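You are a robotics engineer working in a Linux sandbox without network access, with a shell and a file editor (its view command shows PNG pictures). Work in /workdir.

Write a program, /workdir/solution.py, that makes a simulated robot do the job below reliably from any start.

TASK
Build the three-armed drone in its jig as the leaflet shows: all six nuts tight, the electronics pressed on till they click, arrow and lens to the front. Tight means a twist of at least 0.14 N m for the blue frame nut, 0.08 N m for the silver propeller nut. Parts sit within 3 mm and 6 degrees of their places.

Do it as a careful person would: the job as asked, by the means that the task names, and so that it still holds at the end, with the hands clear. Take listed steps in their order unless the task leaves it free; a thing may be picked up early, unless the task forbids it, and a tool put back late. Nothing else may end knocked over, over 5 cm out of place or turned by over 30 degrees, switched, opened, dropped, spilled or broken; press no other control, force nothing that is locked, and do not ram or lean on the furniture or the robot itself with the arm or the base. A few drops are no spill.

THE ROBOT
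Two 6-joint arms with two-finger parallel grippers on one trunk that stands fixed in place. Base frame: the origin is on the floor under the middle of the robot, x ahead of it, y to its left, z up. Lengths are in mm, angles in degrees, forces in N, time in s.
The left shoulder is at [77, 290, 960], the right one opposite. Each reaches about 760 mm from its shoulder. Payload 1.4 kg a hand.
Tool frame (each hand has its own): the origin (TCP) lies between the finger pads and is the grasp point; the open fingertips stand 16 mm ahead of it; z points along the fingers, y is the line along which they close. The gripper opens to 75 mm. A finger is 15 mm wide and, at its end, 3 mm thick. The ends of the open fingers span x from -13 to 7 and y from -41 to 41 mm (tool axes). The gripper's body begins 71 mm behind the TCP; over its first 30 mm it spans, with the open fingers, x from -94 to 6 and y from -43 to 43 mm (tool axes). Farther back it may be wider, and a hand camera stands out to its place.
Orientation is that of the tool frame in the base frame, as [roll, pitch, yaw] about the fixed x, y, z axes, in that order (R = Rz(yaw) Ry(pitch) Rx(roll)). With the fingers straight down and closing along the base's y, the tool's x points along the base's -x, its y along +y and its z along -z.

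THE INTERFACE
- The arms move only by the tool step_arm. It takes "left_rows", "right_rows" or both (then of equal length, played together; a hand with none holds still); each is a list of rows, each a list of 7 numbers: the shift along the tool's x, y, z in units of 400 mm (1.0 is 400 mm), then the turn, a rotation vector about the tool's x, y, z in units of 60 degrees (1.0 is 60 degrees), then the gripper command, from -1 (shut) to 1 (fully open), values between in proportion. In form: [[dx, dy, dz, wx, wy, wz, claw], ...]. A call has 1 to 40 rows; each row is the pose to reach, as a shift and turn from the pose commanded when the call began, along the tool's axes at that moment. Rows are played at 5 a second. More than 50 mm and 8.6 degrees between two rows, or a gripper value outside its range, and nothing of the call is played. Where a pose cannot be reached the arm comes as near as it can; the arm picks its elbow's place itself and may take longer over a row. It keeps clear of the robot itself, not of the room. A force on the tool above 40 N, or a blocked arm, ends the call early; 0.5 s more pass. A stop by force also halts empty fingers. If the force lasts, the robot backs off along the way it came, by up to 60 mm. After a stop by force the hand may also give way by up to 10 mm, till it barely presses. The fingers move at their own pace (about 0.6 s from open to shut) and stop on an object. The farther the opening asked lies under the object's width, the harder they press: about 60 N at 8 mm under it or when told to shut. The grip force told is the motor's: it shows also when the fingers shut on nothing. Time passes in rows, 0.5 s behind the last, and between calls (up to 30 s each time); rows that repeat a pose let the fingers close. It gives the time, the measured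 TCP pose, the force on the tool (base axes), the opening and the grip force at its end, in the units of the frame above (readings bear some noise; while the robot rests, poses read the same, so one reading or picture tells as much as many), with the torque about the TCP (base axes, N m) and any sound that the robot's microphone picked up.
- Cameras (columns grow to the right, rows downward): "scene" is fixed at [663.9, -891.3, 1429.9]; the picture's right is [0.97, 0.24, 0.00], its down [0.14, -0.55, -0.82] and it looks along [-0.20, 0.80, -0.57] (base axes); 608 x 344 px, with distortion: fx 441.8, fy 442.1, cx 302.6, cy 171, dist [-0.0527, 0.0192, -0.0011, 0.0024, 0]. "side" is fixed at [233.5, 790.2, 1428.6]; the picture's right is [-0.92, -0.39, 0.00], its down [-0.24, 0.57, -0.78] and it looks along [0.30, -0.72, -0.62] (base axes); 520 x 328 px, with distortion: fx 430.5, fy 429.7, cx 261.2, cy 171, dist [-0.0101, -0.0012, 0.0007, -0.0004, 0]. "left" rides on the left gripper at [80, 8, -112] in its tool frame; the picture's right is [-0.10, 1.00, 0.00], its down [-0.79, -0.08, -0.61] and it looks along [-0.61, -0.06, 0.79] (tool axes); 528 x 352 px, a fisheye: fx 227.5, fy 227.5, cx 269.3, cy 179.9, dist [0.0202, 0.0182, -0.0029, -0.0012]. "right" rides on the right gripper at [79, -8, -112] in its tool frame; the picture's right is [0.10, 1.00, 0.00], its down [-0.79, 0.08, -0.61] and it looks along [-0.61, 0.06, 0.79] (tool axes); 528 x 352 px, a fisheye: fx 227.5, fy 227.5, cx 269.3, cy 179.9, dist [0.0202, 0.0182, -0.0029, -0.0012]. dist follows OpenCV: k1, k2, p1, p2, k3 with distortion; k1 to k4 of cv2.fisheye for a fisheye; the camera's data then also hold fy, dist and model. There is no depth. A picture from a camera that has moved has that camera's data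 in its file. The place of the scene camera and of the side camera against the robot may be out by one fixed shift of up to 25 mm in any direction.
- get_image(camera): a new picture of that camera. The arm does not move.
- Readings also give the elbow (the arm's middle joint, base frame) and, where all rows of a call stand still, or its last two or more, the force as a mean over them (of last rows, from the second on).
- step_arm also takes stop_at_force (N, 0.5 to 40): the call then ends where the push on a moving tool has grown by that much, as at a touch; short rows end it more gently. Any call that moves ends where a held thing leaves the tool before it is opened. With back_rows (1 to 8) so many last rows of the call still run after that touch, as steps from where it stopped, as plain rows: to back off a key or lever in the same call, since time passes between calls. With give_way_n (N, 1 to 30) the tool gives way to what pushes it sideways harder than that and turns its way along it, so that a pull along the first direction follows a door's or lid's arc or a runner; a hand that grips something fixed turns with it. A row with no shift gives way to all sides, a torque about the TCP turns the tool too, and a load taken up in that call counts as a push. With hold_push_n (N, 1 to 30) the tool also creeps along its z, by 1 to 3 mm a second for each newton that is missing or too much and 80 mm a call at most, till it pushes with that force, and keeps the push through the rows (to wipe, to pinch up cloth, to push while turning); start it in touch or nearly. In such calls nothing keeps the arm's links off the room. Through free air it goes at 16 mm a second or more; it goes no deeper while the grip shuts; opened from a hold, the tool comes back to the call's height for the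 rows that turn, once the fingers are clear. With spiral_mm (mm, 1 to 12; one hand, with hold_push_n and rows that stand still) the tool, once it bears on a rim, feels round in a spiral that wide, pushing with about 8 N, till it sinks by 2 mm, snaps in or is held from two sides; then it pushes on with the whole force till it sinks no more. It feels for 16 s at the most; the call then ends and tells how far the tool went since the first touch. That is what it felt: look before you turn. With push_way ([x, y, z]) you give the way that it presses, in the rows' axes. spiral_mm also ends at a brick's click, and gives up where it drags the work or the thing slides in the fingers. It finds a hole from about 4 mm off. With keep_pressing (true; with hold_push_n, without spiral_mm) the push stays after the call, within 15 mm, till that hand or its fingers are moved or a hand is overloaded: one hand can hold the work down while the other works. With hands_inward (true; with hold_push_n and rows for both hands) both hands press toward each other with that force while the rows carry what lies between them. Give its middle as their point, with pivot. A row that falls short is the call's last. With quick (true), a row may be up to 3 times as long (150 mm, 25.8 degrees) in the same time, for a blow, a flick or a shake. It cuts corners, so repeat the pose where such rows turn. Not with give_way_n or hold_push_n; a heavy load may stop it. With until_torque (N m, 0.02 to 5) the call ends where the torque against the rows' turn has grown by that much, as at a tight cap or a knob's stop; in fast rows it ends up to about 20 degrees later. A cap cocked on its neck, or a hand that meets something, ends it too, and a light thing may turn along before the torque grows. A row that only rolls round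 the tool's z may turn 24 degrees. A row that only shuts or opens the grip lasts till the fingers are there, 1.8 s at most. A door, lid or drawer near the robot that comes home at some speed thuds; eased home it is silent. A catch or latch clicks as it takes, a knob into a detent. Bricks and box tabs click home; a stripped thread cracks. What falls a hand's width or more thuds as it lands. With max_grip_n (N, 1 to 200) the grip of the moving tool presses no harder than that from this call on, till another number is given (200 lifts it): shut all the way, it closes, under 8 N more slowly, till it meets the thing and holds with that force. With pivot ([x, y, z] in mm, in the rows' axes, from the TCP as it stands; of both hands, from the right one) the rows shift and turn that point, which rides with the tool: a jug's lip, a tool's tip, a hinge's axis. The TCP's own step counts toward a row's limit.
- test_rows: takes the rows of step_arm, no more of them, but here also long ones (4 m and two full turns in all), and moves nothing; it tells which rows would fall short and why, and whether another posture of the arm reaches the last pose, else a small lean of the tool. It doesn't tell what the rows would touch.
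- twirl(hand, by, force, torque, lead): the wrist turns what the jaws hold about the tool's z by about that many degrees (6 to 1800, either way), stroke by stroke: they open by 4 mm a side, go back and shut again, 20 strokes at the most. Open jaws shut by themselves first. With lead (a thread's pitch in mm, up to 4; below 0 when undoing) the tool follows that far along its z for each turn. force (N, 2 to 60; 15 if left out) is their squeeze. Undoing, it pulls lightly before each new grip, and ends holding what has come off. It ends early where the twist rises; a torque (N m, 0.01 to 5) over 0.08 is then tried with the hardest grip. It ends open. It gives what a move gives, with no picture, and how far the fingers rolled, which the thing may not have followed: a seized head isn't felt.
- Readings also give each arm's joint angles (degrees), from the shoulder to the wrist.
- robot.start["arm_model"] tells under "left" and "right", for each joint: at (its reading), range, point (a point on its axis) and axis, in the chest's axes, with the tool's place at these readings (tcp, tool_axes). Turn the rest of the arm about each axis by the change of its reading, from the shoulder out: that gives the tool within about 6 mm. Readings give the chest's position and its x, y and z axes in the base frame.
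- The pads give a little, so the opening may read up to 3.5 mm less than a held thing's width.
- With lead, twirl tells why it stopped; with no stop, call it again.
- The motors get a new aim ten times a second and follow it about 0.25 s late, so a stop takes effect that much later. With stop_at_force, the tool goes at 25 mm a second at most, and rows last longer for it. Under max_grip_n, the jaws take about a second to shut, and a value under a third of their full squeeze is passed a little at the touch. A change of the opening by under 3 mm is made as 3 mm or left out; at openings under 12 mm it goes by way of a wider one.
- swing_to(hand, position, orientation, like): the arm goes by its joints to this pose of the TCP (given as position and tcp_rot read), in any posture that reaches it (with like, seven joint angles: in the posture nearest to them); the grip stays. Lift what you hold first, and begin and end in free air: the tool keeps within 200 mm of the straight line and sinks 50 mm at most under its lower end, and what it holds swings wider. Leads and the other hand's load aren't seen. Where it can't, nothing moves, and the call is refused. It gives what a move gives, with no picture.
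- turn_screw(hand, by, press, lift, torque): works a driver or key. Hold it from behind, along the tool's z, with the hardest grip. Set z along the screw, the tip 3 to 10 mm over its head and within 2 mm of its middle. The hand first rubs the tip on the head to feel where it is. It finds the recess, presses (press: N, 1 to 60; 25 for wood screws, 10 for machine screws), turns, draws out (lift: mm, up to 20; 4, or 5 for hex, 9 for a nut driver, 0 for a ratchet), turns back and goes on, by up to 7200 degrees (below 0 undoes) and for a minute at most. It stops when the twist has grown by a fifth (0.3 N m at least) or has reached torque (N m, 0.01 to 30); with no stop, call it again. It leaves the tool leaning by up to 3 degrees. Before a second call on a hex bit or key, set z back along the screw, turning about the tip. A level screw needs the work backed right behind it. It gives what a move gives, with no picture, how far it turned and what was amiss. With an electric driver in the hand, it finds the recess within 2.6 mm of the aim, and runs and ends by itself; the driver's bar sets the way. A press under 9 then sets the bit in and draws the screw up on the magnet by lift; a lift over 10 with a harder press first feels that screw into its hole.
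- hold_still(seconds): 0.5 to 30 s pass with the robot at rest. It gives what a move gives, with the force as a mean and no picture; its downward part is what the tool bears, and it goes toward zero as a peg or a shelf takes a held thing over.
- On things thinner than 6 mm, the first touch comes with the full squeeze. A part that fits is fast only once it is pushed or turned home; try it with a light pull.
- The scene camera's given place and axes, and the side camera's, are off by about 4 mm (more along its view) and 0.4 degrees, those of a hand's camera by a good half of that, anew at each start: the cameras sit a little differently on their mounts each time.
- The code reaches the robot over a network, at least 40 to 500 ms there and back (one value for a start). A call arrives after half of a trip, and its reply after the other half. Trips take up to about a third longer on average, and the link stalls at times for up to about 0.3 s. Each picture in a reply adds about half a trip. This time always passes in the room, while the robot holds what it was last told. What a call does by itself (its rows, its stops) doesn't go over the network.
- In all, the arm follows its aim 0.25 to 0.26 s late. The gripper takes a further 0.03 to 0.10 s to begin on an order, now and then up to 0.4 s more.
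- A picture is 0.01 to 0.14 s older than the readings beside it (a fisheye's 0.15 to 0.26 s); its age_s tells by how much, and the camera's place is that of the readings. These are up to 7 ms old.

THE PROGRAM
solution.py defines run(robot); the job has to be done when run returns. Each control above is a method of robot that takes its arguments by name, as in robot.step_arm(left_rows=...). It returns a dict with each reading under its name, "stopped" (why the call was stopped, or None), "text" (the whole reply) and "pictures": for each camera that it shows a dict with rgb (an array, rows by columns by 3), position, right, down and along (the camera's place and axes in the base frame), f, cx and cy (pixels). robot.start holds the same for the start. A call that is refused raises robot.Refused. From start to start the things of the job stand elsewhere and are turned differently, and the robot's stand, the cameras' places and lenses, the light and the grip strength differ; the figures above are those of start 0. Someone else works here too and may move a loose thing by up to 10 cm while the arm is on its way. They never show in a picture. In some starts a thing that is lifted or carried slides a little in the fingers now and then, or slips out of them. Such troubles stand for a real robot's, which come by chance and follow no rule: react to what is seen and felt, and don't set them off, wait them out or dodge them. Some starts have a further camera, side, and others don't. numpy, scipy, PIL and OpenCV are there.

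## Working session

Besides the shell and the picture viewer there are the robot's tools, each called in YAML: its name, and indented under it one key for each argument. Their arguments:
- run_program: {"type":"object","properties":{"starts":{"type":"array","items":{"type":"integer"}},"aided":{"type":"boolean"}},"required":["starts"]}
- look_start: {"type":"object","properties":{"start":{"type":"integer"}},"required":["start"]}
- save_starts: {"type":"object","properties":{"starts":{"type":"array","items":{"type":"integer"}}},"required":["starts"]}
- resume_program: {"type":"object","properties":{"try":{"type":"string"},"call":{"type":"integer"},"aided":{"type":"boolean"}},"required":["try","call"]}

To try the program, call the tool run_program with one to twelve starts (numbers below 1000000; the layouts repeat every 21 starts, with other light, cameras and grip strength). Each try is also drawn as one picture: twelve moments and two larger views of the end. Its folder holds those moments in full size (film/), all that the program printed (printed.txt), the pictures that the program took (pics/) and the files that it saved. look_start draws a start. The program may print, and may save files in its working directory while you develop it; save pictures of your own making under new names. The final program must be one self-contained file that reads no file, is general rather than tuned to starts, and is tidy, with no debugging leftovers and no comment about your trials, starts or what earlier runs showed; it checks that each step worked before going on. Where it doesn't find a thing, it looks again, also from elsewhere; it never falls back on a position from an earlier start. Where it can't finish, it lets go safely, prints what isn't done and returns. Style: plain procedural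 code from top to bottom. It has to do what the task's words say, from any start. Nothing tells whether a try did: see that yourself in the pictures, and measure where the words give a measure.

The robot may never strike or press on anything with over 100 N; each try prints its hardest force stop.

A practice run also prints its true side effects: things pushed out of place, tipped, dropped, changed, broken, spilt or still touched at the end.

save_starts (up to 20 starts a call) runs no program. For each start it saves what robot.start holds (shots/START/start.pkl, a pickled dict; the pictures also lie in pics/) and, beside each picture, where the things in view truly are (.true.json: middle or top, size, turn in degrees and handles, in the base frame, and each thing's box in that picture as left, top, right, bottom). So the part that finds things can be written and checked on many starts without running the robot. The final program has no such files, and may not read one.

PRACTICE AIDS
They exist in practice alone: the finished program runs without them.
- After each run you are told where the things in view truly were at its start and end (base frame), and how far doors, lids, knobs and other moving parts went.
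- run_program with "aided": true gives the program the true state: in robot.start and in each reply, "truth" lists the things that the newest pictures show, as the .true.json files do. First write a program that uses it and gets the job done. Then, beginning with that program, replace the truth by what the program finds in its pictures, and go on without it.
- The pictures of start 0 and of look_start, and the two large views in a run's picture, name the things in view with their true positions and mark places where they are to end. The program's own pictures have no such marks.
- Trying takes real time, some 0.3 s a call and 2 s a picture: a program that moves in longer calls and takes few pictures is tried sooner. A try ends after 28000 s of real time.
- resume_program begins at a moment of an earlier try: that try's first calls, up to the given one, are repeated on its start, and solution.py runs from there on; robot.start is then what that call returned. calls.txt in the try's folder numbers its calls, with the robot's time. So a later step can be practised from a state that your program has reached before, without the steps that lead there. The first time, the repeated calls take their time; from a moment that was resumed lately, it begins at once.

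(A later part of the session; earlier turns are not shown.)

```bash
cd /workdir; cat src/i_handling.py
```

```text
# ---------------------------------------------------------------- taking and putting parts

LEAD_IN = np.array([0.7, 0.5, -1.0, 0.5, 0.5, 0.7])
# How a part may have turned in the fingers (tool axes), how freely it is fitted from there, and how much better it must fit.
# Only a propeller can turn about other lines than the closing one, and the silver nut shows too faintly to tell.
SLIDES = [((0, 0, 0), (0.5, 1.5, 0.5), 0.06), *[((0, y, 0), (3, 10, 2), 0.15) for y in (0, -10, 10, -20, 20)]]
OWN_SLIDES = {"propeller": SLIDES + [((x, 0, z), (10, 10, 20), 0.25) for z in (0, -12, 12, -24, 24, -36, 36) for x in (0, -12, 12)],
              "propeller nut": []}
# Places to try round a peg, along and across the hand's heading; the cameras tell the first less well.
SEARCH = [(0, 0), (1.3, 0), (-1.3, 0), (0, 0), (2.2, 0.8), (-2.2, -0.8), (0, 1.2), (0, -1.2)]


def refit_held(job, views, part):
    """Corrects a held part's pose in the fingers, also where it has slid. Only a second view tells its distance well."""
    form, tool, axes = SHAPES[part["kind"]], views[0]["tool"], views[0]["at"][:3, :3]
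    others, prior, pinch = bodies(job, near=tool[:3, 3]), tool @ part["grip"], carry(tool, [1, 0, 11])
    at, share = fit(views[:1], form, prior, [0.5, 0.5, 0.1, 1, 0.3, 0.3], others, (3, 2, 1.5), pinch, prior, axes)
    for turn, turns, gain in OWN_SLIDES.get(part["kind"], SLIDES):
        if share < 0.9 * part["share"]:
            start = slide(views[0], form, about(pinch, turn=tool[:3, :3] @ turn) @ prior, 11, others)
            slid, more = fit(views[:1], form, start, [1.2, 0.7, 1.2, *turns], others, (5, 4, 3, 2, 1.5), pinch, prior, tool[:3, :3])
            if more > share + gain:
                at, share = slid, more
                say("    slid", gap(inverse(tool) @ at, inverse(tool) @ prior), share)  #DBG
    part["share"] = min(max(share, 0.55), 0.95 * part["share"] + 0.05 * share)
    if len(views) > 1:
        ray, best, views[1]["near"] = unit(pinch - views[0]["at"][:3, 3]), (0, at), views[1]["near"][:1] + views[0]["near"]
        for shift in (0, -2, 2, -4, 4):
            trial, _ = fit(views, form, pose(shift * ray) @ at, [0.4, 0.4, 2, 0.7, 0.5, 0.5], others, (3, 2, 1.5), pinch, at, axes)
            good, count = (m[0, 0] for m in adjust([(views[1], [])], [(form, trial, [freedom(pinch, np.zeros(6))])], others, (1.5,)))
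            score = good * count / (count + 15) - 0.01 * abs(shift)
            best = (score, trial) if score > best[0] else best
        say("    depth", best[0], count, (best[1] - at)[:3, 3] @ ray)  #DBG
        at = best[1] if best[0] > 0.15 else at
    part["grip"] = inverse(tool) @ at
    say("    held", gap(part["grip"], inverse(tool) @ prior), share)  #DBG


def tip_height(tool):
    return carry(tool, [[7, 0, 15], [-5, 0, 15]])[:, 2].min()


def descend(job, hand, at, height=16.0, lead=0.0, **options):
    """Comes down slowly onto a pose; with a lead, each joint turns the same way at the end, whatever its friction."""
    way = line(above(hand, at, height), at, 2.5)
    for k, share in enumerate(lead * np.clip(1 - np.arange(len(way)) / 5, 0, 1)):
        way[k] = tool_for(hand, joints_for(hand, way[k])[0] + share * LEAD_IN)
    return move(job, hand, line(wish(job, hand), way[0], 12) + way + [at], **options)


def reach_round(job, hand, part, grasp):
    """Brings the open fingers round a part, touching the ground once for its height. Gives the last view."""
    trim, drop, foot = np.array([0, 0, -2.5]), None, carry(part["at"], SHAPES[part["kind"]]["a"])[:, 2].min()
    flat = grasp["blade"] or foot < MAT_TOP + 2.5 and lean(part["at"]) < 2.5
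    ground = foot if flat and not grasp["blade"] else ground_under(job, carry(tool_on(part["at"], grasp), [7, 0, 15]))
    hover, slant = 14, 1 - tool_on(part["at"], grasp)[2, 2] ** 2
    for attempt in range(7):
        goal = tool_on(part["at"], grasp)
        clear = 0 if grasp["blade"] else tip_height(goal) - ground
        touch = not hover and flat and clear < (12 if drop is None else 2)
        descend(job, hand, pose(np.r_[trim[:2], -clear - 10] if touch else trim) @ above(hand, goal, hover), 26 if touch else 16)
        view = snap(job, hand)
        drop = ground - tip_height(view["tool"]) if touch else drop
        if abs(drop or 0) > 7:
            raise Setback(f"the fingers stop on something beside the {part['kind']}")
        place_view(job, view, raised(view["tool"], drop or 0))
        if in_view(job, part, view):
            part["share"] = refit(job, part, [view], [2, 2, 0.1 + slant, 0.5, 0.5, 2] if flat else [3, 3, 2, 1, 1, 2], 6)
        miss = gap(above(hand, tool_on(part["at"], grasp), hover), view["tool"])[:3]
        say("  miss", miss, part["share"], drop, clear)  #DBG
        if part["share"] < 0.3:
            raise Setback(f"the {part['kind']} is not where it was")
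        off = np.abs([miss @ np.cross(view["tool"][:3, 1], UP), miss @ view["tool"][:3, 1], miss[2] * (clear >= 2)])
        if not hover and (off < np.array([1.5 + 2.5 * slant * (not grasp["blade"]), 1.8, 1.0]) + 0.25 * attempt).all():
            return view
        trim = trim + (np.r_[0.6 * miss[:2], -drop] if touch else 0.6 * miss)
        hover *= off[1] > 4
    raise Setback(f"the fingers do not get round the {part['kind']}")


def take(job, hand, part, grasp, alike):
    """Picks a part up with a grasp, and from then on counts it as held with an alike one. A grasp that fails loses merit."""
    arm, before, form = job[hand], part["at"], SHAPES[part["kind"]]
    park(job, other(hand))
    travel(job, hand, above(hand, tool_on(before, grasp), 45), min(grasp["width"] + 14, 75))
    view = observe(job, hand)
    share = part["share"] = refit(job, part, [view], [6, 6, 1.5, 1, 1, 5], 14)
    say("take", part["kind"], hand, grasp["name"], share, gap(part["at"], before), part["at"][:3, 3])  #DBG
    truth(job, part["at"][:3, 3])  #DBG
    if share < 0.45 or np.linalg.norm(gap(part["at"], before)[:2]) > 12:
        raise Setback(f"the {part['kind']} is not where it was")
    if strike_gone(job, view):
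        raise Setback(f"something near the {part['kind']} has been moved")
    stake = 3 * np.array([g["way"][0] == grasp["way"][0] and abs(g["way"][1] - grasp["way"][1]) <= 10 for g in form["grasps"]])
    form["merit"] -= stake
    seen = inverse(reach_round(job, hand, part, grasp)["tool"]) @ tool_on(part["at"], grasp)
    for force in (6, 200) if grasp["rough"] else (200,):
        move(job, hand, [0, 0], max_grip_n=force)
    say("  width", arm["width"], gap(seen, np.eye(4)))  #DBG
    if not (0 if grasp["blade"] else 0.3 if grasp["rough"] else 0.9) * grasp["width"] - 3 < arm["width"] < grasp["width"] + 3:
        raise Setback(f"the fingers did not close on the {part['kind']}")
    form["merit"] += stake * (not grasp["blade"])
    grip = pose(seen[:3, 3] * [1, 0, 1], turn_of(seen) * [0, 1, 0]) @ inverse(rolled_back(alike) @ alike["tool"])
    part.update(state="held", grip=grip, width=arm["width"])
    arm["held"] = part
    slide_to(job, hand, above(hand, true_pose(job, hand), 20), 5)
    if not grasp["rough"]:
        refit_held(job, [snap(job, hand)], part)


def let_go(job, hand):
    arm, part = job[hand], job[hand]["held"]
    part.update(state="loose", at=true_pose(job, hand) @ part["grip"])
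    arm["held"] = None
    back_off(job, hand, 9 if arm["width"] > 1.5 else 22)


def back_off(job, hand, wider=9):
    """Stops bearing on anything, opens the fingers a little and raises them."""
    at, opening = true_pose(job, hand), min(job[hand]["width"] + wider, 75)
    move(job, hand, [at, at, opening, opening], max_grip_n=200)
    slide_to(job, hand, above(hand, at, 35), 5)


def put_down(job, hand, stage):
    """Sets the held part down on the mat, and notes that it has to be found anew."""
    part = job[hand]["held"]
    at = stage @ inverse(part["grip"])
    park(job, other(hand))
    travel(job, hand, above(hand, at, 16))
    descend(job, hand, raised(at, -9 if job[hand]["width"] > 1.5 else -4), 20)
    say("  put down", gap(true_pose(job, hand), at), job[hand]["force"])  #DBG
    let_go(job, hand)
    forget(job, part, stage[:3, 3])


def comb(job, hand, part, tools):
    """Draws the tips of shut fingers over the ground along a way that moves a part."""
    say("COMB", part["kind"], hand, carry(inverse(part["at"]), carry(tools[0], [1, 0, 15])), lean(tools[0] @ pose(turn=[0, 180, 0])))  #DBG
    park(job, other(hand))
    travel(job, hand, above(hand, tools[0], 45), 0)
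    descend(job, hand, above(hand, tools[0], 22), 14)
    view, before = observe(job, hand), part["at"]
    if refit(job, part, [view], [6, 6, 1.5, 2, 2, 5], 14) > 0.3 and np.linalg.norm(gap(part["at"], before)[:2]) < 12:
        tools = pose((gap(part["at"], before) + gap(true_pose(job, hand), view["tool"]))[:3] * [1, 1, 0]) @ tools
        descend(job, hand, raised(tools[0], -5), 26)
        say("  comb down", gap(true_pose(job, hand), tools[0]), gap(part["at"], before))  #DBG
        snap(job, hand)  #DBG
        move(job, hand, list(raised(tools, -3)))
        say("  combed", gap(true_pose(job, hand), tools[-1]), job[hand]["force"])  #DBG
        snap(job, hand)  #DBG
    back_off(job, hand, 0)
    forget(job, part, part["at"][:3, 3])


def look_both(job, hand, both=True):
    """Pictures of a hand's camera and, if asked, of the other one, fitted to the jig, the drone and what the hand holds."""
    views, part = [snap(job, name) for name in (hand, other(hand))[:1 + both]], job[hand]["held"]
    if sight(job, views)[0] < 0.45 and sight(job, views, True).max() < 0.3:
        raise Setback("the drone does not look as it should")
    if part:
        refit_held(job, views, part)
    say("    drone", gap(inverse(job["jig"]) @ job["parts"][0]["at"], np.eye(4)))  #DBG
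    return views


def misfit(job, hand, seat, slant=np.eye(4), anew=True):
    """Shift and turn that would bring the held part onto its seat, as the cameras show both, and the part's place."""
    part = job[hand]["held"]
    at = (look_both(job, hand, "twist" not in seat)[0] if anew else observe(job, hand))["tool"] @ part["grip"]
    miss = offset(part["kind"], at, slant @ raised(goal_of(seat), seat["rest"]))
    say("  misfit", job["robot"].n, miss, "F", job[hand]["force"], "lag", gap(job[hand]["read"], job[hand]["aim"])[:3], "at", carry(inverse(job["jig"]), at[:3, 3]))  #DBG
    return miss, at[:3, 3]


def line_up(job, hand, seat, slant=np.eye(4)):
    """Holds the part right over its seat, with the other hand watching unless it is a nut. Gives the wish that would seat it."""
    height, part = seat["entry"] + 4.5, job[hand]["held"]
    at = raised(slant @ goal_of(seat) @ inverse(part["grip"]), seat["rest"] + height - 2.5)
    travel(job, hand, above(hand, at, 22))
    watch = None if "twist" in seat else best_watch(job, hand, part, raised(at, -2), height)
    if watch is not None:
        travel(job, other(hand), watch, 75)
        say("  watch", watch[:3, 3], gap(true_pose(job, other(hand)), watch))  #DBG
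    for gain in (1.0, 0.7, 0.5):
        descend(job, hand, at, 20, 1)
        miss, place = misfit(job, hand, seat, slant)
        miss[2] += height
        at = about(place, gain * miss[:3], gain * miss[3:]) @ wish(job, hand)
        if np.linalg.norm(miss[:2]) < 1.5 and np.abs(miss[2:]).max() < 1.5:
            break
    return raised(at, -height)


def onto_peg(job, hand, seat):
    """Lowers the held part onto its peg, hop by hop where it stays on the tip. Gives the last misfit."""
    home, entry, entered = line_up(job, hand, seat), seat["entry"], False
    across = unit(home[:3, 1] * [1, 1, 0])
    for along, aside in SEARCH:
        if not entered:
            descend(job, hand, raised(home, entry - 4.5), 25, 1)
            miss, place = misfit(job, hand, seat)
        if entered or miss[2] > 2.2 - entry:
            if entered:
                slide_to(job, hand, raised(home, 12), 2.5)
            slide_to(job, hand, raised(home, -3.5), 2.5, 1)
            miss, place = misfit(job, hand, seat)
            entered = miss[2] > 12 - entry
        if is_down(seat, miss):
            break
        shift = miss[:3] * [1, 1, 0] + (along * np.cross(across, UP) + aside * across) * (not entered)
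        home = about(place, 0.7 * shift, 0.7 * miss[3:] * UP) @ home
    return miss


def onto_thread(job, hand, seat):
    """Rests a nut on its screw beside the hole, to learn how high it is held, and feels for the hole. Tells whether it sank."""
    home, part, entry = line_up(job, hand, seat), job[hand]["held"], seat["entry"]
    across = unit(home[:3, 1] * [1, 1, 0])
    beside = np.array([pose(side * across) @ raised(home, entry - 5) for side in (4.5, -4.5)])
    descend(job, hand, beside[room(beside, obstacles(job), part["width"], part["width"])[0].argmax()], 20, 1)
    error = np.clip(misfit(job, hand, seat, anew=False)[0][2] + entry, -4, 4)
    say("  TIP", error)  #DBG
    truth(job, goal_of(seat)[:3, 3], "nut")  #DBG
    home, part["grip"] = raised(home, -error), pose(error * UP @ home[:3, :3]) @ part["grip"]
    for span in (7, 8, 8):
        descend(job, hand, raised(home, -2.5), 20, 1)
        miss, place = misfit(job, hand, seat, anew=False)
        if miss[2] < -entry / 2:
            at = pose(miss[:3] * [1, 1, 0]) @ pushed(hand, true_pose(job, hand), place, -3 * UP)
            move(job, hand, [pose(span * np.sin(a) * np.cross(across, UP) + 0.6 * span * np.sin(8 * a) * across) @ at
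                             for a in np.linspace(0, 2 * np.pi, 33)])
            slide_to(job, hand, raised(true_pose(job, hand), -5), 2.5, 1)
            say("  WIGGLE")  #DBG
            miss = misfit(job, hand, seat, anew=False)[0]
        truth(job, goal_of(seat)[:3, 3], "nut")  #DBG
        if miss[2] > -entry / 2 and np.linalg.norm(miss[:2]) < 6.5:
            return True
    return False


def into_pocket(job, hand, seat, choice):
    """Dips a corner of the held part into its pocket, pushes it into the pocket's corner and levels it. Gives the misfit."""
    part, goal, (a, b), ways = job[hand]["held"], raised(goal_of(seat), seat["rest"]), POCKETS[seat["kind"]][2:], []
    points = obstacles(job)
    for x, y in itertools.product((1, -1), repeat=2):
        corner, way, turn = carry(goal, [x * a, y * b, 0]), goal[:3, :3] @ [x, y, 0], goal[:3, :3] @ np.degrees([-y / b, x / a, 0])
        tool = raised(about(corner, -1.7 * way, turn) @ goal @ inverse(part["grip"]), seat["entry"] - 2)
        free = min(*room(tool[None], points, part["width"], part["width"])[0], 5) + reach_rating(hand, tool, 25, 3)
        ways.append((free, corner, way, turn))
    _, corner, way, turn = sorted(ways, key=lambda entry: -entry[0])[choice % 3]
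    say("  corner", [round(w[0], 1) for w in ways], way)  #DBG
    descend(job, hand, raised(line_up(job, hand, seat, about(corner, -1.7 * way, turn)), seat["entry"] - 5), 25, 1)
    at, shares = true_pose(job, hand), [*np.linspace(0, 1, 8), 1]
    move(job, hand, [pushed(hand, at, corner, 2.2 * share * way - 1.2 * UP) for share in shares])
    at = true_pose(job, hand)
    move(job, hand, [pushed(hand, about(corner, turn=-share * turn) @ at, corner, (2 - 1.5 * share) * way - (1 + 3 * share) * UP)
                     for share in shares])
    return misfit(job, hand, seat)[0]


def is_down(seat, miss):
    return miss[2] > -seat.get("fall", min(3.5, 0.5 * seat["entry"])) and np.linalg.norm(miss[:2]) < 3


def insert(job, hand, seat):
    """Brings the held part down on its seat, and presses it home if it has to click."""
    clicks = job["clicks"]
    for attempt in range(5 if seat["kind"] in POCKETS else 2):
        if "twist" in seat:
            if onto_thread(job, hand, seat):
                return
            continue
        miss = into_pocket(job, hand, seat, attempt) if seat["kind"] in POCKETS else onto_peg(job, hand, seat)
        if seat["clicks"] and job["clicks"] == clicks and (is_down(seat, miss) or np.linalg.norm(miss[:2]) < 1.2):
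            press(job, hand, seat)
            miss = miss if job["clicks"] > clicks else misfit(job, hand, seat)[0]
        if job["clicks"] > clicks or is_down(seat, miss):
            return
    raise Setback(f"the {seat['kind']} does not go onto its seat")


# ---------------------------------------------------------------- pressing parts home

def hold_down(job, hand):
    """Takes hold of a motor and bears on it, so that a push on the nose does not tip the drone."""
    points, beside = obstacles(job), true_pose(job, other(hand))[None]
    motors = [carry(part["at"], [82, 0, 18]) for part in job["built"] if part["kind"] == "arm"]
    tools = np.array([pinch_at(motor, bearing(hand, motor) + yaw, pitch)
                      for motor in motors for yaw in range(-105, 106, 15) for pitch in range(-10, 51, 10)])
    free = np.minimum(apart(hand, tools, beside), apart(hand, raised(tools, 40), beside))
    rating = reach_rating(hand, tools, 40, 8) + np.minimum(free, 50) / 5 + 5 * -tools[:, 2, 2]
    for k in np.argsort(-rating)[:np.isfinite(rating).sum()]:
        if room(np.array([raised(tools[k], height) for height in (0, 15, 30)]), points, 27, 40)[0].min() > 1.5 \
                and route(job, hand, above(hand, tools[k], 40), 40):
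            say("  hold", k // 105, free[k], rating[k])  #DBG
            travel(job, hand, above(hand, tools[k], 40), 40)
            descend(job, hand, raised(tools[k], -2), 30)
            move(job, hand, [0, 0], max_grip_n=200)
            at = true_pose(job, hand)
            if 18 < job[hand]["width"] < 28:
                move(job, hand, [pushed(hand, at, motors[k * len(motors) // len(tools)], -force * UP) for force in (*range(2, 13, 2), 12)])
            state(job, hand, "  holding")  #DBG
            return


def press(job, hand, seat):
    """Pushes straight down on a seat, harder and harder, until there is a click."""
    point, nose = goal_of(seat)[:3, 3], seat["place"][0] < -55
    if nose:
        hold_down(job, other(hand))
    at, force, played, clicks = true_pose(job, hand), 2, True, job["clicks"]
    while played and force < 30 and job["clicks"] == clicks:
        played = move(job, hand, [pushed(hand, at, point, -(force + more) * UP) for more in (1, 2, 3, 3)])
        force += 3
        say("  press", force, gap(true_pose(job, hand), at), job[hand]["force"])  #DBG
    move(job, hand, [pushed(hand, at, point, -less * UP) for less in (*range(force * played, 2, -3), 2, 2)])
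    say("  unloaded", gap(true_pose(job, hand), at), job[hand]["force"])  #DBG
    if nose and job[other(hand)]["opening"] == 0:
        back_off(job, other(hand))


def press_on_top(job, seat):
    """Presses a part that rests on its seat with the tips of shut fingers."""
    part, ways = seat["part"], []
    top, points = carry(part["at"], [0, 0, SHAPES[part["kind"]]["a"][:, 2].max()]), obstacles(job, part)
    for hand in HANDS:
        tools = np.array([tool_at(top, bearing(hand, top) + yaw, pitch) @ pose([-1 - 6 * np.tanh(pitch / 8), 0, -15])
                          for yaw in (0, -30, 30, -60, 60) for pitch in range(0, 51, 10)])
        rating = reach_rating(hand, tools, 30, 8) + np.minimum(room(tools, points, 0, 0)[0], 5) + 10 * -tools[:, 2, 2]
        ways.append((rating.max(), hand, tools[rating.argmax()]))
    _, hand, tool = max(ways, key=lambda entry: entry[0])
    say("TOP PRESS", hand)  #DBG
    park(job, other(hand))
    travel(job, hand, above(hand, tool, 30), 0)
    descend(job, hand, raised(tool, 8), 20, 1)
    miss = gap(tool, observe(job, hand)["tool"])[:3] * [1, 1, 0]
    descend(job, hand, pose(miss - 5 * UP) @ tool, 28, 1)
    press(job, hand, seat)
    slide_to(job, hand, above(hand, true_pose(job, hand), 35), 5)


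# ---------------------------------------------------------------- tightening nuts

def best_stroke(job, part, place):
    """The hand and the tool poses, 5 degrees apart, of the longest clockwise stroke round a nut."""
    level = [dict(p, at=goal_of(p["seat"])) if p["kind"] == "plate" and "seat" in p else p for p in job["parts"] if p is not part]
    points, best = obstacles(dict(job, parts=level)), (-np.inf, None, None)
    points = points[np.linalg.norm(points - place, axis=1) < 220]
    for hand in HANDS:
        for pitch in range(0, 56, 5):
            tools = np.array([pinch_at(place + part["seat"]["pinch"] * UP, bearing(hand, place) + yaw, pitch) for yaw in range(150, -151, -5)])
            usable = np.minimum(ease(hand, tools), ease(hand, raised(tools, 12)) + 4) > 10
            usable[usable] = np.min(room(tools[usable], points, 15, 27), 0) > 1.5
            for first, last in np.flatnonzero(np.diff(np.r_[0, usable, 0])).reshape(-1, 2):
                count = min(last - first, 39)
                first = np.clip(11, first, last - count)
                if count > 5 and count - pitch / 5 > best[0]:
                    best = (count - pitch / 5, hand, tools[first:first + count])
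    return best[1:]


def tighten(job, seat, part):
    """Runs a nut down stroke by stroke, and slowly at the end, until it stands against the twist asked for in two grips."""
    place = goal_of(seat)[:3, 3]
    hand, stroke = best_stroke(job, part, place)
    if hand is None:
        raise Setback(f"no room to turn the {part['kind']}")
    say("stroke", hand, len(stroke) * 5, lean(stroke[0] @ pose(turn=[0, 180, 0])))  #DBG
    park(job, other(hand))
    travel(job, hand, above(hand, stroke[0], 30), 27)
    descend(job, hand, raised(stroke[0], -1), 25)
    view, marks = observe(job, hand), np.linspace(0, len(stroke) - 1, len(stroke) // 4 + 2).round().astype(int)
    start = stroke[0, :3, 3] + goal_of(seat)[:3, 3] - place - gap(view["tool"], true_pose(job, hand))[:3]
    say("  at nut", gap(view["tool"], stroke[0]), start - stroke[0, :3, 3])  #DBG
    stroke = pose(start - true_pose(job, hand)[:3, 3] - UP) @ stroke
    descend(job, hand, stroke[0], 10)
    arm, k, twists, played, firm = job[hand], 0, [0], True, 0
    while firm < 2:
        if k >= len(stroke) - 2 or twists[-1] >= seat["twist"]:
            move(job, hand, [27, *stroke[marks[marks < k][::-1]]], quick=True)
            say("  back", start - true_pose(job, hand)[:3, 3], stroke[0, :3, 3] - start)  #DBG
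            stroke, k = pose(np.clip(stroke[0, :3, 3] + 0.4 * (start - true_pose(job, hand)[:3, 3]), start - 6, start + 6) - stroke[0, :3, 3]) @ stroke, 0
        if played and max(twists[-2:]) < 0.5 * seat["twist"]:
            firm = 0
            played = move(job, hand, [0] * int(k == 0) + list(stroke[marks[marks > k]]), quick=True, max_grip_n=seat["squeeze"],
                          until_torque=0.6 * seat["twist"])
        else:
            played = move(job, hand, [0] * int(k == 0) + list(stroke[k + 1:k + 3]), max_grip_n=seat["squeeze"])
        reached = max(np.argmin([np.linalg.norm(gap(at, wish(job, hand))[3:]) for at in stroke]), k + 1)
        seat["turned"], k = seat["turned"] + 5 * (reached - k) * (arm["width"] > 10), reached
        twists.append(arm["torque"][2])
        firm += twists[-1] >= seat["twist"]
        say("  stroke", seat["turned"], k, "w", arm["width"], "T", arm["torque"], "F", arm["force"], gap(true_pose(job, hand), stroke[k]))  #DBG
        if arm["width"] < 10:
            raise Setback(f"the fingers lost the {part['kind']}")
        if len(twists) > 120 or seat["turned"] > 14 * 360:
            raise Setback(f"the {part['kind']} does not get tight")
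    say("TIGHT", seat["turned"], "free %.2f" % np.median(twists[1:-4] or [0]), np.array(twists[-5:]))  #DBG
    back_off(job, hand)
    return hand
```

```bash
cd /workdir; cat src/h_planning.py
```

```text
# ---------------------------------------------------------------- room for the hand, ways and grasps

# Where a part may be pinched: point, width, headings of the hand in the part's axes, and a handicap.
# Rough pinches let the part turn in the fingers, and serve only to bring it nearer.
ANY, SQUARE, ALONG, ACROSS, ROUGH = range(0, 360, 15), (0, 90, 180, 270), (0, 180), (90, 270), 10
PINCHES = {
    "arm": [((18, 0, 6), 14, ALONG, 0), ((42, 0, 7), 14, ALONG, 1), ((-10, 0, 6), 14, ALONG, 4), ((60, 0, 6), 14, ALONG, 3),
            ((82, 0, 19), 23.5, ANY, ROUGH)],
    "plate": [((-42, 0, 4), 60, ALONG, 0), ((-30, 0, 4), 60, ALONG, 0), ((38, 0, 3), 60, ALONG, 3), ((-70, 0, 3), 60, ALONG, 5),
              ((62, 0, 3), 60, ALONG, 5), ((38, -19, 22), 4, ANY, ROUGH)],
    "frame nut": [((0, 0, 7), 17, ANY, 0)],
    "battery": [((0, 0, 12), 28, ACROSS, 0), ((0, 0, 12), 54, ALONG, 1), ((0, 14, 12), 28, ACROSS, 3), ((0, -14, 12), 28, ACROSS, 3),
                ((0, 0, 12), 44, (60, 75, 105, 120, 240, 255, 285, 300), ROUGH), ((0, 0, 12), 60, (15, 30, 150, 165, 195, 210, 330, 345), ROUGH),
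                *[((0, y, 12), 36, [a + b for a in ACROSS for b in (-30, -15, 0, 15, 30)], ROUGH + 1) for y in (-19, 19)]],
    "controller": [((0, 0, 10), 34, SQUARE, 0), ((0, 0, 10), 46, ANY, ROUGH),
                   *[((x, y, 10), 40, (a - 15, a, a + 15), ROUGH + 1) for x, y, a in ((-10, 0, 0), (0, -10, 90), (10, 0, 180), (0, 10, 270))]],
    "camera": [((0, 0, 13), 19, ALONG, 0), ((0, 0, 13), 26, ANY, ROUGH), ((-4.5, 0, 13), 27, ANY, ROUGH + 2)],
    "receiver": [((0, 0, 10), 18, ALONG, 0), ((0, 0, 10), 14, ACROSS, 0), ((0, 0, 10), 23, ANY, ROUGH)],
    "antenna": [((0, 0, 43), 14.6, ANY, 0), ((0, 0, 24), 3.6, ANY, 2)],
    "GPS": [((0, 0, 13), 25.4, ANY, 0)],
    "propeller": [((0, 0, 5.5), 15, ALONG, 0), ((0, 0, 5.5), 38, [a + b for a in ALONG for b in (-30, -15, 15, 30, 45)], ROUGH),
                  ((0, 0, 5.5), 38, (135, 315), ROUGH + 14),
                  *[((x, 0, 4), 42 - 0.6 * abs(x), [a + b for a in ALONG], ROUGH + abs(x / 20) ** 3 + abs(b) / 2)
                    for x in (-30, 30, -37, 37, -43, 43, -47, 47) for b in (-15, 0, 15)]],
    "propeller nut": [((0, 0, 7), 16.4, ANY, 0)],
}
# Balls that hold a hand (middle in the tool's axes, radius), and five along its arm.
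BALLS = np.array([[0, 0, 0, 40], [-25, 0, -40, 55], [-44, 0, -85, 72], [-44, 0, -135, 60], [-44, 0, -175, 55], [25, 0, -120, 35],
                  [75, 0, -115, 35], *[[0, 0, 0, 55]] * 5])


def skin(form, spacing=3.0):
    """Points on the edges and the upper faces of a shape."""
    if "skin" not in form:
        count = np.ceil(np.linalg.norm(form["b"] - form["a"], axis=1) / spacing).astype(int)
        points = [np.linspace(a, b, n + 1) for a, b, n in zip(form["a"], form["b"], count)]
        low, high = form["a"].min(0), form["a"].max(0)
        floor = np.mgrid[low[0]:high[0]:spacing, low[1]:high[1]:spacing, 0:1].reshape(3, -1).T
        rays = unit(floor - 1e5 * UP)
        far = cast([(form, np.eye(4))], 1e5 * UP, rays)[0]
        points = np.concatenate(points + [1e5 * UP + rays[far < np.inf] * far[far < np.inf, None]])
        form["skin"] = points[np.unique(np.round(points / 1.5), axis=0, return_index=True)[1]]
    return form["skin"]


def obstacles(job, *left_out):
    return np.concatenate([np.zeros((0, 3))] + [carry(at, skin(form)) for form, at in bodies(job, *left_out) + job["to_come"]])


@functools.lru_cache(maxsize=None)
def hand_solids(width, opening):
    """The half of the hand at positive y, with the room that a finger sweeps between a width and an opening."""
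    a, b = width / 2, opening / 2
    waist = rect(-25, 7, a, b + 7.5)
    return [solid(waist, -11, 16, BLACK, rect(-4.5, 7, a, b + 3)), solid(rect(-78, 7, a + 2, b + 36), -71, -11, BLACK, waist),
            solid(rect(-100, -45, -1, max(50, b + 42)), -64, -46, BLACK),
            solid(rect(-108, 10, -1, max(50, b + 42)), -100, -64, BLACK), solid(rect(-140, -10, -1, 40), -250, -100, BLACK),
            solid(rect(-15, 88, -1, 18), -130, -118, BLACK),
            solid(rect(-11, 11, -1, 26), -22, 2, BLACK, at=pose([80, 0, -112], [0, -37.6, 0]))]


def hand_hull(opening):
    hull = np.concatenate([np.linspace(s["v"][a], s["v"][b], 7) for s in hand_solids(0, opening) for a, b in s["edges"][:, :2]])
    return np.r_[hull, hull * [1, -1, 1]]


def room(tools, points, width, opening):
    """For each tool pose, how far the hand stays from the points and its body from the mat, and how high its tips are."""
    solids = hand_solids(width, opening)
    corners = np.concatenate([s["v"] for s in solids])
    corners = np.r_[corners, corners * [1, -1, 1]]
    heights = tools[:, 2, :3] @ corners.T + tools[:, 2, 3:] - MAT_TOP
    out = np.minimum(heights[:, corners[:, 2] < -40].min(1) / 2 - 1, 15)
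    for k, tool in enumerate(tools):
        x, y, z = local = tool[:3, :3].T @ points.T - (tool[:3, 3] @ tool[:3, :3])[:, None]
        local[1] = np.abs(y)
        local = local[:, (z < 23) & (y < opening / 2 + 22 - 0.5 * z) & (np.abs(x) < np.minimum(30 - 1.8 * z, 155))]
        for s in solids:
            out[k] = (s["normals"] @ local - s["offsets"][:, None]).max(0).min(initial=out[k])
    return out, heights.min(1)


def pinch_at(point, yaw, pitch, depth=4):
    """The tool pose whose fingertips reach past a point by a depth."""
    return tool_at(point, yaw, pitch) @ pose([-1.2 - 3 * np.sin(np.radians(pitch)), 0, depth - 16])


def tipped_pinches(kind):
    """The pinches of the upright part that close level after it has tipped, and rough ones about its middle."""
    form, found = SHAPES[kind], []
    for point, width, yaws, handicap in PINCHES[upright(kind)]:
        lines = [(form["rest"] @ tool_at(point, yaw))[:3, 1] for yaw in yaws]
        found.append((carry(form["rest"], point), width, [round(np.degrees(np.arctan2(-x, y))) for x, y, z in lines if abs(z) < 0.12], handicap))
    for yaw in ANY:
        along, across, height = carry(pose(turn=-yaw * UP), skin(form)).T
        near = np.abs(along) < 10
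        middle = carry(pose(turn=yaw * UP), [0, (across[near].min() + across[near].max()) / 2, 0.55 * height[near].max()])
        found += [(middle, np.ptp(across[near]), [yaw], ROUGH + np.ptp(across[near]) / 15)] * bool(np.ptp(across[near]) < 45)
    return found


def grasps(kind):
    """All ways to hold a part: the tool's pose in the part's axes, the width, a merit, and a number shared by alike ones."""
    form = SHAPES[kind]
    if "grasps" not in form:
        found, groups, period = [], {}, 360 // SYMMETRY.get(kind, 1)
        for k, (point, width, yaws, handicap) in enumerate(PINCHES[kind] if kind in KIT else tipped_pinches(kind)):
            blade = (np.sign(point[0]) if kind in KIT else 1.25) * (upright(kind) == "propeller")
            for yaw in yaws:
                pinch = (*carry(pose(turn=-yaw * UP), point).round(1), yaw % period, handicap)
                for pitch in (*range(-50, 30, 10), *range(28, 47, 3), *range(48, 57, 2)):
                    for depth in (2.5, 4, 5.5, 7.5):
                        found.append(dict(tool=pinch_at(point, yaw, pitch, depth), width=width, rough=handicap >= ROUGH, name=(k, yaw, pitch, depth),
                                          merit=depth - 1.5 - handicap - 0.12 * abs(pitch - 5), blade=blade,
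                                          way=(pinch, pitch), group=groups.setdefault((pinch, pitch, depth), len(groups))))
        form.update(grasps=found, fits={}, **{key: np.array([g[key] for g in found]) for key in ("tool", "merit", "rough", "blade", "group")})
    return form["grasps"]


def tool_on(at, grasp):
    """The tool's pose for a grasp, or for all of a shape's. A blade is pinched with the tips on the ground, however it leans."""
    if not np.any(grasp["blade"]):
        return at @ grasp["tool"]
    return np.where(np.not_equal(grasp["blade"], 0)[..., None, None], pose([*at[:2, 3], MAT_TOP], heading(at) * UP), at) @ grasp["tool"]


def rolled_back(grasp):
    """A pinched blade stands up on edge. This turns the hand so that the propeller falls the right way up when let go."""
    return about(4 * UP, 3 * abs(grasp["blade"]) * UP, np.array([-27, -6, 0]) * grasp["blade"])


def spare_rating(spare, least):
    return np.where(spare > least, 4 * np.log(np.clip(spare, 1, 30) / 30), -np.inf)


def reach_rating(hand, tools, hover, least):
    """From 0 down, how near to the arm's limits tool poses are; -inf where they are beyond them or lie too flat."""
    usable = (np.abs(tools[..., 2, 1]) < 0.3) & (tools[..., 2, 2] < -0.5)
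    return spare_rating(usable * np.minimum(ease(hand, tools), ease(hand, raised(tools, hover))), least)


def room_rating(kind, grasp, at, points, extra):
    """From 0 down, how much room a grasp of a part at a pose has, with the fingers extra mm wider; -inf with none."""
    form, width, tool = SHAPES[kind], grasp["width"], tool_on(at, grasp)
    if grasp["group"] not in form["fits"]:
        form["fits"][grasp["group"]] = room(raised(grasp["tool"], 1000)[None], skin(form) + 1000 * UP, width + 3, width + 3)[0][0] > 0.4
    if not form["fits"][grasp["group"]]:
        return -np.inf
    free, low = room(np.array([tool, raised(tool, 12)]), points, width, min(width + extra, 75))
    if free.min() < 0.3 or low[0] < min(carry(at, form["a"])[:, 2].min() - MAT_TOP, 0) - 0.5:
        return -np.inf
    over = points[points[:, 2] > tool[2, 3]]
    free = min(*free, *room(np.array([raised(tool, height) for height in (24, 36, 48)]), over, width, min(width + extra, 75))[0] - 1.5, 6)
    return 6 * np.log((free + 0.6) / 6.6) if free >= 0.3 else -np.inf


def best_carry(hand, kind, start, goal, points, exact=True, floor=-80.0):
    """The best alike grasps to take a part at one pose and to put it at another: (rating, taking, putting) or None."""
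    every, form, best = grasps(kind), SHAPES[kind], None
    reach = [reach_rating(hand, tool_on(start, form), 0, 3), reach_rating(hand, tool_on(goal, form), 25, 8 if exact else 3)]
    hopes = np.full((3, form["group"].max() + 1), -np.inf)
    for row, values in zip(hopes, (*reach, np.where(form["rough"] & exact, -np.inf, form["merit"]))):
        np.maximum.at(row, form["group"], values)
    for group in np.argsort(-hopes.sum(0)):
        if hopes[:, group].sum() <= floor:
            break
        rating, chosen = hopes[:, group].sum(), []
        for side, (at, extra) in enumerate(((start, 12), (goal, 7))):
            top, members = (floor - rating + hopes[side, group], None), np.flatnonzero(form["group"] == group)
            for k in members[np.argsort(-reach[side][members], kind="stable")]:
                if reach[side][k] > top[0]:
                    value = reach[side][k] + room_rating(kind, every[k], at, points, extra)
                    top = (value, every[k]) if value > top[0] else top
            if top[1] is None:
                break
            rating += top[0] - hopes[side, group]
            chosen.append(top[1])
        if len(chosen) == 2:
            floor, best = rating, (rating, *chosen)
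    return best


def best_way(kind, start, goals, points, exact=True, floor=-80.0):
    """The best carry by either hand to one of some goals: (rating, taking, putting, hand, goal) or None."""
    best = None
    for hand in HANDS:
        for goal in goals:
            found = best_carry(hand, kind, start, goal, points, exact, floor)
            floor, best = (found[0], (*found, hand, goal)) if found else (floor, best)
    return best


def promise(kind, at, points, exact, stages):
    """For poses on the mat (places x headings), how well a hand could carry a part between them and a given pose."""
    every, form, best = grasps(kind), SHAPES[kind], np.full(stages.shape[:2], -np.inf)
    for hand in HANDS:
        hopes = reach_rating(hand, tool_on(at, form), 25 * exact, 8 if exact else 3) + np.where(form["rough"] & exact, -np.inf, form["merit"])
        tried = set()
        for k in np.argsort(-hopes)[:np.isfinite(hopes).sum()]:
            if len(tried) < 6 and every[k]["way"] not in tried:
                rating = hopes[k] + room_rating(kind, every[k], at, points, 7 if exact else 12)
                if rating > -np.inf:
                    tried.add(every[k]["way"])
                    best = np.maximum(best, rating + reach_rating(hand, stages @ every[k]["tool"], 0, 10))
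    turns = SYMMETRY.get(kind, 1)
    return np.tile(best.reshape(len(best), turns, -1).max(1), turns)


def goals_of(seat):
    """The poses in which a part may be brought to rest on a seat."""
    return [raised(goal_of(dict(seat, yaw=yaw)), seat["rest"]) for yaw in (range(0, 180, 15) if seat["kind"] == "propeller" else [seat["yaw"]])]


def by_then(job, seat=None):
    """The job as it will stand when a seat's turn has come, or at the end."""
    before = list(itertools.takewhile(lambda s: s is not seat, job["seats"][len(job["built"]) - 1:]))
    gone = {s["kind"] for s in before} - {seat and seat["kind"]}
    return dict(job, parts=[p for p in job["parts"] if p["state"] != "loose" or upright(p["kind"]) not in gone],
                to_come=[(SHAPES[s["kind"]], goal) for s in before for goal in goals_of(s)[::2]])


def access(job, part, *left_out):
    """How well a part can be picked up as it lies; -inf if not at all."""
    return (best_way(part["kind"], part["at"], [part["at"]], obstacles(job, part, *left_out), False) or [-np.inf])[0]


def stages_for(job, part, rest=np.eye(4)):
    """Poses of a part on the mat (places x headings), and for each 0 if it is free now and later, else -inf."""
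    body, heights = carry(rest, skin(SHAPES[part["kind"]])[::2]) * [1, 1, 0], np.maximum(height_map(job, part), height_map(by_then(job), part))
    places = carry(job["jig"], level_grid(MAT_HALF - 15)[::10, ::10].reshape(-1, 3) + [*MAT_MIDDLE, -1])
    turns = np.array([pose(turn=[0, 0, heading(job["jig"]) + yaw]) @ pose(-body.mean(0)) for yaw in range(0, 360, 15)])
    free = np.zeros((len(places), len(turns)))
    for k, turn in enumerate(turns):
        spots = places[:, None] + carry(turn, body)
        on_mat = (np.abs(carry(inverse(job["jig"]), spots)[..., :2] - MAT_MIDDLE) < MAT_HALF - 2 + 10 * (part["kind"] == "plate")).all((1, 2))
        free[:, k] = np.where(on_mat & (heights[map_cells(spots)].max(1) <= MAT_TOP), 0, -np.inf)
    return np.array([pose(place) for place in places])[:, None] @ turns @ rest, free


def roominess(job, part, places):
    return np.minimum(KDTree(obstacles(job, part)[:, :2]).query(places[:, :2])[0], 110)


def upright_goals(job, part, count):
    """Poses on some roomy places near the robot in which to let go of a tipped part."""
    stages, free = stages_for(job, part, SHAPES[part["kind"]]["righted"])
    places, goals = stages[..., :3, 3].mean(1), []
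    hopes = roominess(job, part, places) - np.abs(reach_to(places) - 400) / 3 + free.max(1)
    for _ in range(count):
        k = hopes.argmax()
        goals += list(stages[k, free[k] == 0][::2])
        hopes[np.linalg.norm(places - places[k], axis=1) < 70] = -np.inf
    return goals


def best_stage(job, part, seat):
    """The carry to a free place on the mat from where a part best goes on to a seat, or is righted, and the rating of that."""
    kind, now, exact = part["kind"], obstacles(job, part), part["kind"] in KIT
    goals, then = (goals_of(seat)[::2], obstacles(by_then(job, seat), part)) if exact else (upright_goals(job, part, 1), now)
    stages, free = stages_for(job, part)
    places, far = stages[..., :3, 3].mean(1), np.maximum(reach_to(stages[..., 3]) - 450, 0) / 25
    handy = -45 - np.linalg.norm(stages[..., :2, 3] - [380, 0], axis=-1) / 20
    onward = np.max([handy] + [promise(kind, goal, then, exact, stages) for goal in goals], 0)
    hopes = free + promise(kind, part["at"], now, False, stages) + onward - far
    hopes += (-np.linalg.norm(places - goal_of(seat)[:3, 3], axis=1) / 150 if exact else roominess(job, part, places) / 10)[:, None]
    best = (-np.inf, None, None)
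    for _ in range(10):
        cell = np.unravel_index(hopes.argmax(), hopes.shape)
        first = best_way(kind, part["at"], [stages[cell]], now, False) if hopes[cell] > -np.inf else None
        put = first and stages[cell] @ rolled_back(first[2]) @ first[2]["tool"]
        if first and ease(first[3], put) > 3 and room(put[None], now, first[2]["width"], first[2]["width"])[0][0] > 0.2:
            second = (best_way(kind, stages[cell], goals, then, exact) or [handy[cell]])[0]
            worth = first[0] / 2 + second - far[cell]
            best = (worth, first, second) if worth > best[0] else best
        hopes[np.linalg.norm(places - places[cell[0]], axis=1) < 45] -= 3
    return best[1:]


def ground_under(job, place):
    return MAT_TOP if (np.abs(carry(inverse(job["jig"]), place)[:2] - MAT_MIDDLE) < MAT_HALF).all() else MAT_TOP - 2


def combings(hand, part):
    """Ways for a fingertip that turn a propeller end-on to a hand or draw another part nearer: spots, the part's pose after, a handicap.

    A propeller that is pushed clockwise, on its blade's high edge, may roll over.
    """
    middle, inward = part["at"][:3, 3], toward_shoulder(hand, part["at"])
    if part["kind"] != "propeller":
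        behind = np.max((middle - carry(part["at"], skin(SHAPES[part["kind"]]))) @ inward) + 10
        return [(middle + np.arange(-behind, 40, 4)[:, None] * inward, pose(35 * inward) @ part["at"], 0)]
    skew = wrap(heading(part["at"]) - bearing(hand, middle), 180)
    return [(np.array([middle + carry(pose(turn=angle * UP), side * far * inward) for angle in np.linspace(
        np.sign(turn) * (lead + 6) + turn, np.sign(turn) * lead, 16)]), about(middle, turn=-turn * UP) @ part["at"], far / 10 - side + 8 * (turn > 0))
        for turn in (skew, skew - 180) if 10 < abs(turn) < 140 for side in (1, -1) for far, lead in ((32, 24), (44, 14))]


def best_comb(job, part, least):
    """The hand and the tool poses that comb a part best with shut fingers, which reach farthest with the camera aside."""
    points, heights, best = obstacles(job, part), height_map(job, part), (-np.inf, None, None)
    for hand in HANDS:
        for spots, after, handicap in combings(hand, part):
            then = access(job, dict(part, at=after), part)
            if then < least:
                continue
            handicap += min(-then, 60) / 2 + 10 * (heights[map_cells(carry(after, skin(SHAPES[part["kind"]])))].max() > MAT_TOP + 1)
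            for roll, pitch in itertools.product((90, -90, 70, -70), range(21, 60, 2)):
                tip = tool_at(2.5 * UP, bearing(hand, spots[0]), pitch) @ pose(turn=roll * UP) @ pose([-1, 0, -15])
                tools = np.array([pose([*spot[:2], ground_under(job, spot)]) @ tip for spot in spots])
                rating = spare_rating(ease(hand, tools).min(), 3) - handicap - pitch / 10
                if rating > best[0] and room(raised(tools[::3], 5), points + 5 * UP, 0, 0)[0].min() > 1:
                    best = (rating, hand, tools)
    return best[1:]


def height_map(job, *left_out):
    """The greatest height within about 14 mm of each place of a 4 mm grid."""
    heights, points = np.full((300, 400), MAT_TOP, np.float32), obstacles(job, *left_out)
    np.maximum.at(heights, map_cells(points), points[:, 2])
    heights, (front, sides) = cv2.dilate(heights, cv2.getStructuringElement(cv2.MORPH_ELLIPSE, (9, 9))), map_cells(BOARD * [[1, -1, 1], [1, 1, 1]])
    heights[:front[0], sides[0]:sides[1]] = BOARD[2]
    return heights


def map_cells(points):
    return tuple(np.clip((points[..., k] + shift) / 4, 0, last).astype(int) for k, shift, last in ((0, 100, 299), (1, 800, 399)))


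def above(hand, at, height):
    """A pose raised, and drawn in or tilted where it would else come nearer to the arm's limits."""
    inward, across = toward_shoulder(hand, at), np.cross(UP, toward_shoulder(hand, at))
    changes = np.mgrid[0:150:2, -30:31:2].reshape(2, -1).T
    ways = np.tile(np.eye(4), (len(changes), 1, 1))
    ways[:, :3, :3] = Rotation.from_rotvec(changes[:, 1:] * across, degrees=True).as_matrix() @ at[:3, :3]
    ways[:, :3, 3] = at[:3, 3] + height * UP + changes[:, :1] * inward
    lack = np.maximum(min(ease(hand, at), 8) - 0.1 - ease(hand, ways), 0)
    return ways[np.argmin(100 * lack + np.abs(changes) @ [1, 3])]


def route(job, hand, goal, opening=0):
    """A way up, over everything that is known, past the other arm and down to a pose: the rise and the rest, or None."""
    start, part, heights = wish(job, hand), job[hand]["held"], height_map(job)
    hull, beside = hand_hull(round(max(job[hand]["width"], opening))), true_pose(job, other(hand))[None]
    hull = np.r_[hull, carry(part["grip"], skin(SHAPES[part["kind"]])[::3])] if part else hull
    least = min(15, apart(hand, np.array([start, goal]), beside).min() - 3)
    for inward in (0, 80, 160):
        for level in np.arange(min(start[2, 3], goal[2, 3]), 1000, 10):
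            ends = [above(hand, at, max(level - at[2, 3], 0)) for at in (start, goal)]
            drawn = [pose(inward * toward_shoulder(hand, at)) @ at for at in ends if inward]
            stops = [ends[0], *[at for at in drawn if ease(hand, at) > 5], ends[1]]
            way = [at for a, b in zip(stops, stops[1:]) for at in arc(hand, a, b)]
            points = np.array([carry(at, hull) for at in [ends[0]] + way])
            if (points[..., 2] - heights[map_cells(points)]).min() > 10:
                break
        rise = line(start, ends[0], 12) + [ends[0]] if np.linalg.norm(gap(start, ends[0])[:3]) > 3 else []
        way += [ends[1]] + line(ends[1], goal, 12) if np.linalg.norm(gap(goal, ends[1])[:3]) > 3 else []
        if apart(hand, np.array(rise + way), beside).min() > least:
            return rise, way + [goal]
    return None


def arc(hand, start, goal):
    """Poses from one (left out) to another, with each joint turning evenly."""
    a, b, way = joints_for(hand, start)[0], joints_for(hand, goal)[0], gap(start, goal)
    count = int(max(np.linalg.norm(way[:3]) / 28, np.linalg.norm(way[3:]) / 6, np.abs(b - a).max() / 6)) + 2
    return [tool_for(hand, q) for q in np.linspace(a, b, count)[1:]]


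def travel(job, hand, goal, opening=None):
    """Takes a hand through free air to a pose, and sets its opening on the way."""
    way = route(job, hand, goal, opening or 0)
    if way is None:
        raise Setback("the other arm is in the way")
    move(job, hand, way[0] + ([] if opening is None else [opening]) + way[1])
    behind = np.linalg.norm(gap(job[hand]["read"], job[hand]["aim"])[:3])
    if behind > 30:
        raise Setback(f"the {hand} arm is held up")
    if behind > 9:
        say("ADRIFT", hand, gap(job[hand]["read"], job[hand]["aim"]))  #DBG
        aim_at(job, hand, job[hand]["aim"])
        say("  then", gap(job[hand]["read"], job[hand]["aim"]))  #DBG


def home_of(hand):
    side = np.sign(SHOULDER[hand][1])
    return tool_at([290, 420 * side, 960], 25 * side, 15)


def park(job, hand):
    """Takes a hand out of the way, after the other one if that bars the way."""
    if np.linalg.norm(gap(home_of(hand), wish(job, hand))[:3]) > 30:
        if route(job, hand, home_of(hand)) is None:
            travel(job, other(hand), home_of(other(hand)))
        travel(job, hand, home_of(hand))


def limb(hand, tools):
    """Middles of the balls that hold a hand and its arm, for tool poses."""
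    swing, lift, elbow = np.radians(joints_for(hand, tools)[0].T[:3, :, None])
    out = np.cos(swing) * [1, 0, 0] + np.sin(swing) * [0, 1, 0]
    upper, fore = (np.sin(a) * out + np.cos(a) * UP for a in (lift, lift + elbow - np.radians(BEND)))
    arm = [SHOULDER[hand] + 20 * out + a * UPPER * upper + b * FORE * fore for a, b in ((0.6, 0), (1, 0), (1, 0.33), (1, 0.67), (1, 1))]
    return np.concatenate([tools[:, None, :3, 3] + BALLS[:-5, :3] @ tools[:, :3, :3].swapaxes(1, 2), np.stack(arm, 1)], 1)


def apart(hand, tools, beside):
    """How far an arm stays, at each of some tool poses, from the other one at all of its poses beside."""
    far = np.linalg.norm(limb(hand, tools)[:, None, :, None] - limb(other(hand), beside)[None, :, None], axis=-1)
    return (far - BALLS[:, 3] - BALLS[:, 3:]).min((1, 2, 3))


def best_watch(job, hand, part, tool, sink):
    """The pose from which the other hand's camera best tells how far a part lies from the camera of a hand at a pose."""
    form, at, watcher = SHAPES[part["kind"]], tool @ part["grip"], other(hand)
    point, mount, fingers = at[:3, 3] + 5 * UP, job[watcher]["mount"], finger_shape(75)
    view, turns, sights = dict(job[watcher]["lens"], at=mount), [], []
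    for slant, turn, pitch in itertools.product((38, 50, 62), range(-80, 81, 20), range(0, 50, 10)):
        lined, ray = tool_at([0, 0, 0], turn, pitch), tool_at([0, 0, 0], 0, slant)[:3, 2]
        rays = (ray + np.r_[0.2 * np.eye(3), -0.2 * np.eye(3)]) @ lined[:3, :3]
        if in_picture(view, project(view, mount[:3, 3] + 100 * rays), 8).all() and (cast([(fingers, np.eye(4))], mount[:3, 3], rays)[1] < 0).all():
            turns.append(lined @ pose(-mount[:3, 3])), sights.append(ray)
    tools = np.array([pose(point, [0, 0, yaw]) @ pose(-far * ray) @ lined for far in (190, 230, 280, 340)
                      for yaw in range(0, 360, 12) for lined, ray in zip(turns, sights)])
    tools = tools[(ease(watcher, tools) > 12) & (tools[:, 2, 3] > MAT_TOP + 30)]
    beside = np.array([raised(tool, -sink), tool, above(hand, tool, 60)])
    swept = np.concatenate([carry(over @ part["grip"], skin(form)[::25]) for over in beside])
    free = np.minimum(apart(watcher, tools, beside), np.min(
        np.linalg.norm(limb(watcher, tools)[:, :3, None] - swept, axis=-1) - BALLS[:3, 3:], (1, 2)))
    tools, rated = tools[np.argsort(-free)[:np.sum(free > 24)]], []
    heights, hull, tried = height_map(job), hand_hull(75), set()
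    others, ray = bodies(job, near=point), unit(point - (tool @ job[hand]["mount"])[:3, 3])
    for watch, spare in zip(tools, -np.sort(-free)):
        eye, points = tuple(carry(watch, mount[:3, 3]).round()), carry(watch, hull)
        if eye not in tried and (points[:, 2] - heights[map_cells(points)]).min() > 15:
            tried.add(eye)
            view.update(at=watch @ mount, near=[(finger_shape(part["width"]), tool @ pose([x, 0, 2])) for x in (-2, 2)])
            edges = outline(view, form, at, others, most=120)
            points = carry(at, edges["local"])
            rates = edge_rates(view, points, edges["normal"]) @ ray * np.exp(-0.5 * (np.linalg.norm(points - point, axis=1) / 60) ** 2)
            worth = np.sum(edges["trust"] * np.tanh(np.linalg.norm(edges["step"], axis=1) / 40) * np.abs(rates) ** 1.3)
            rated.append((worth * min(1, 0.6 + spare / 120), watch))
    rated.sort(key=lambda entry: -entry[0])
    return next((watch for worth, watch in rated[:20] if route(job, watcher, watch, 75)), None)
```

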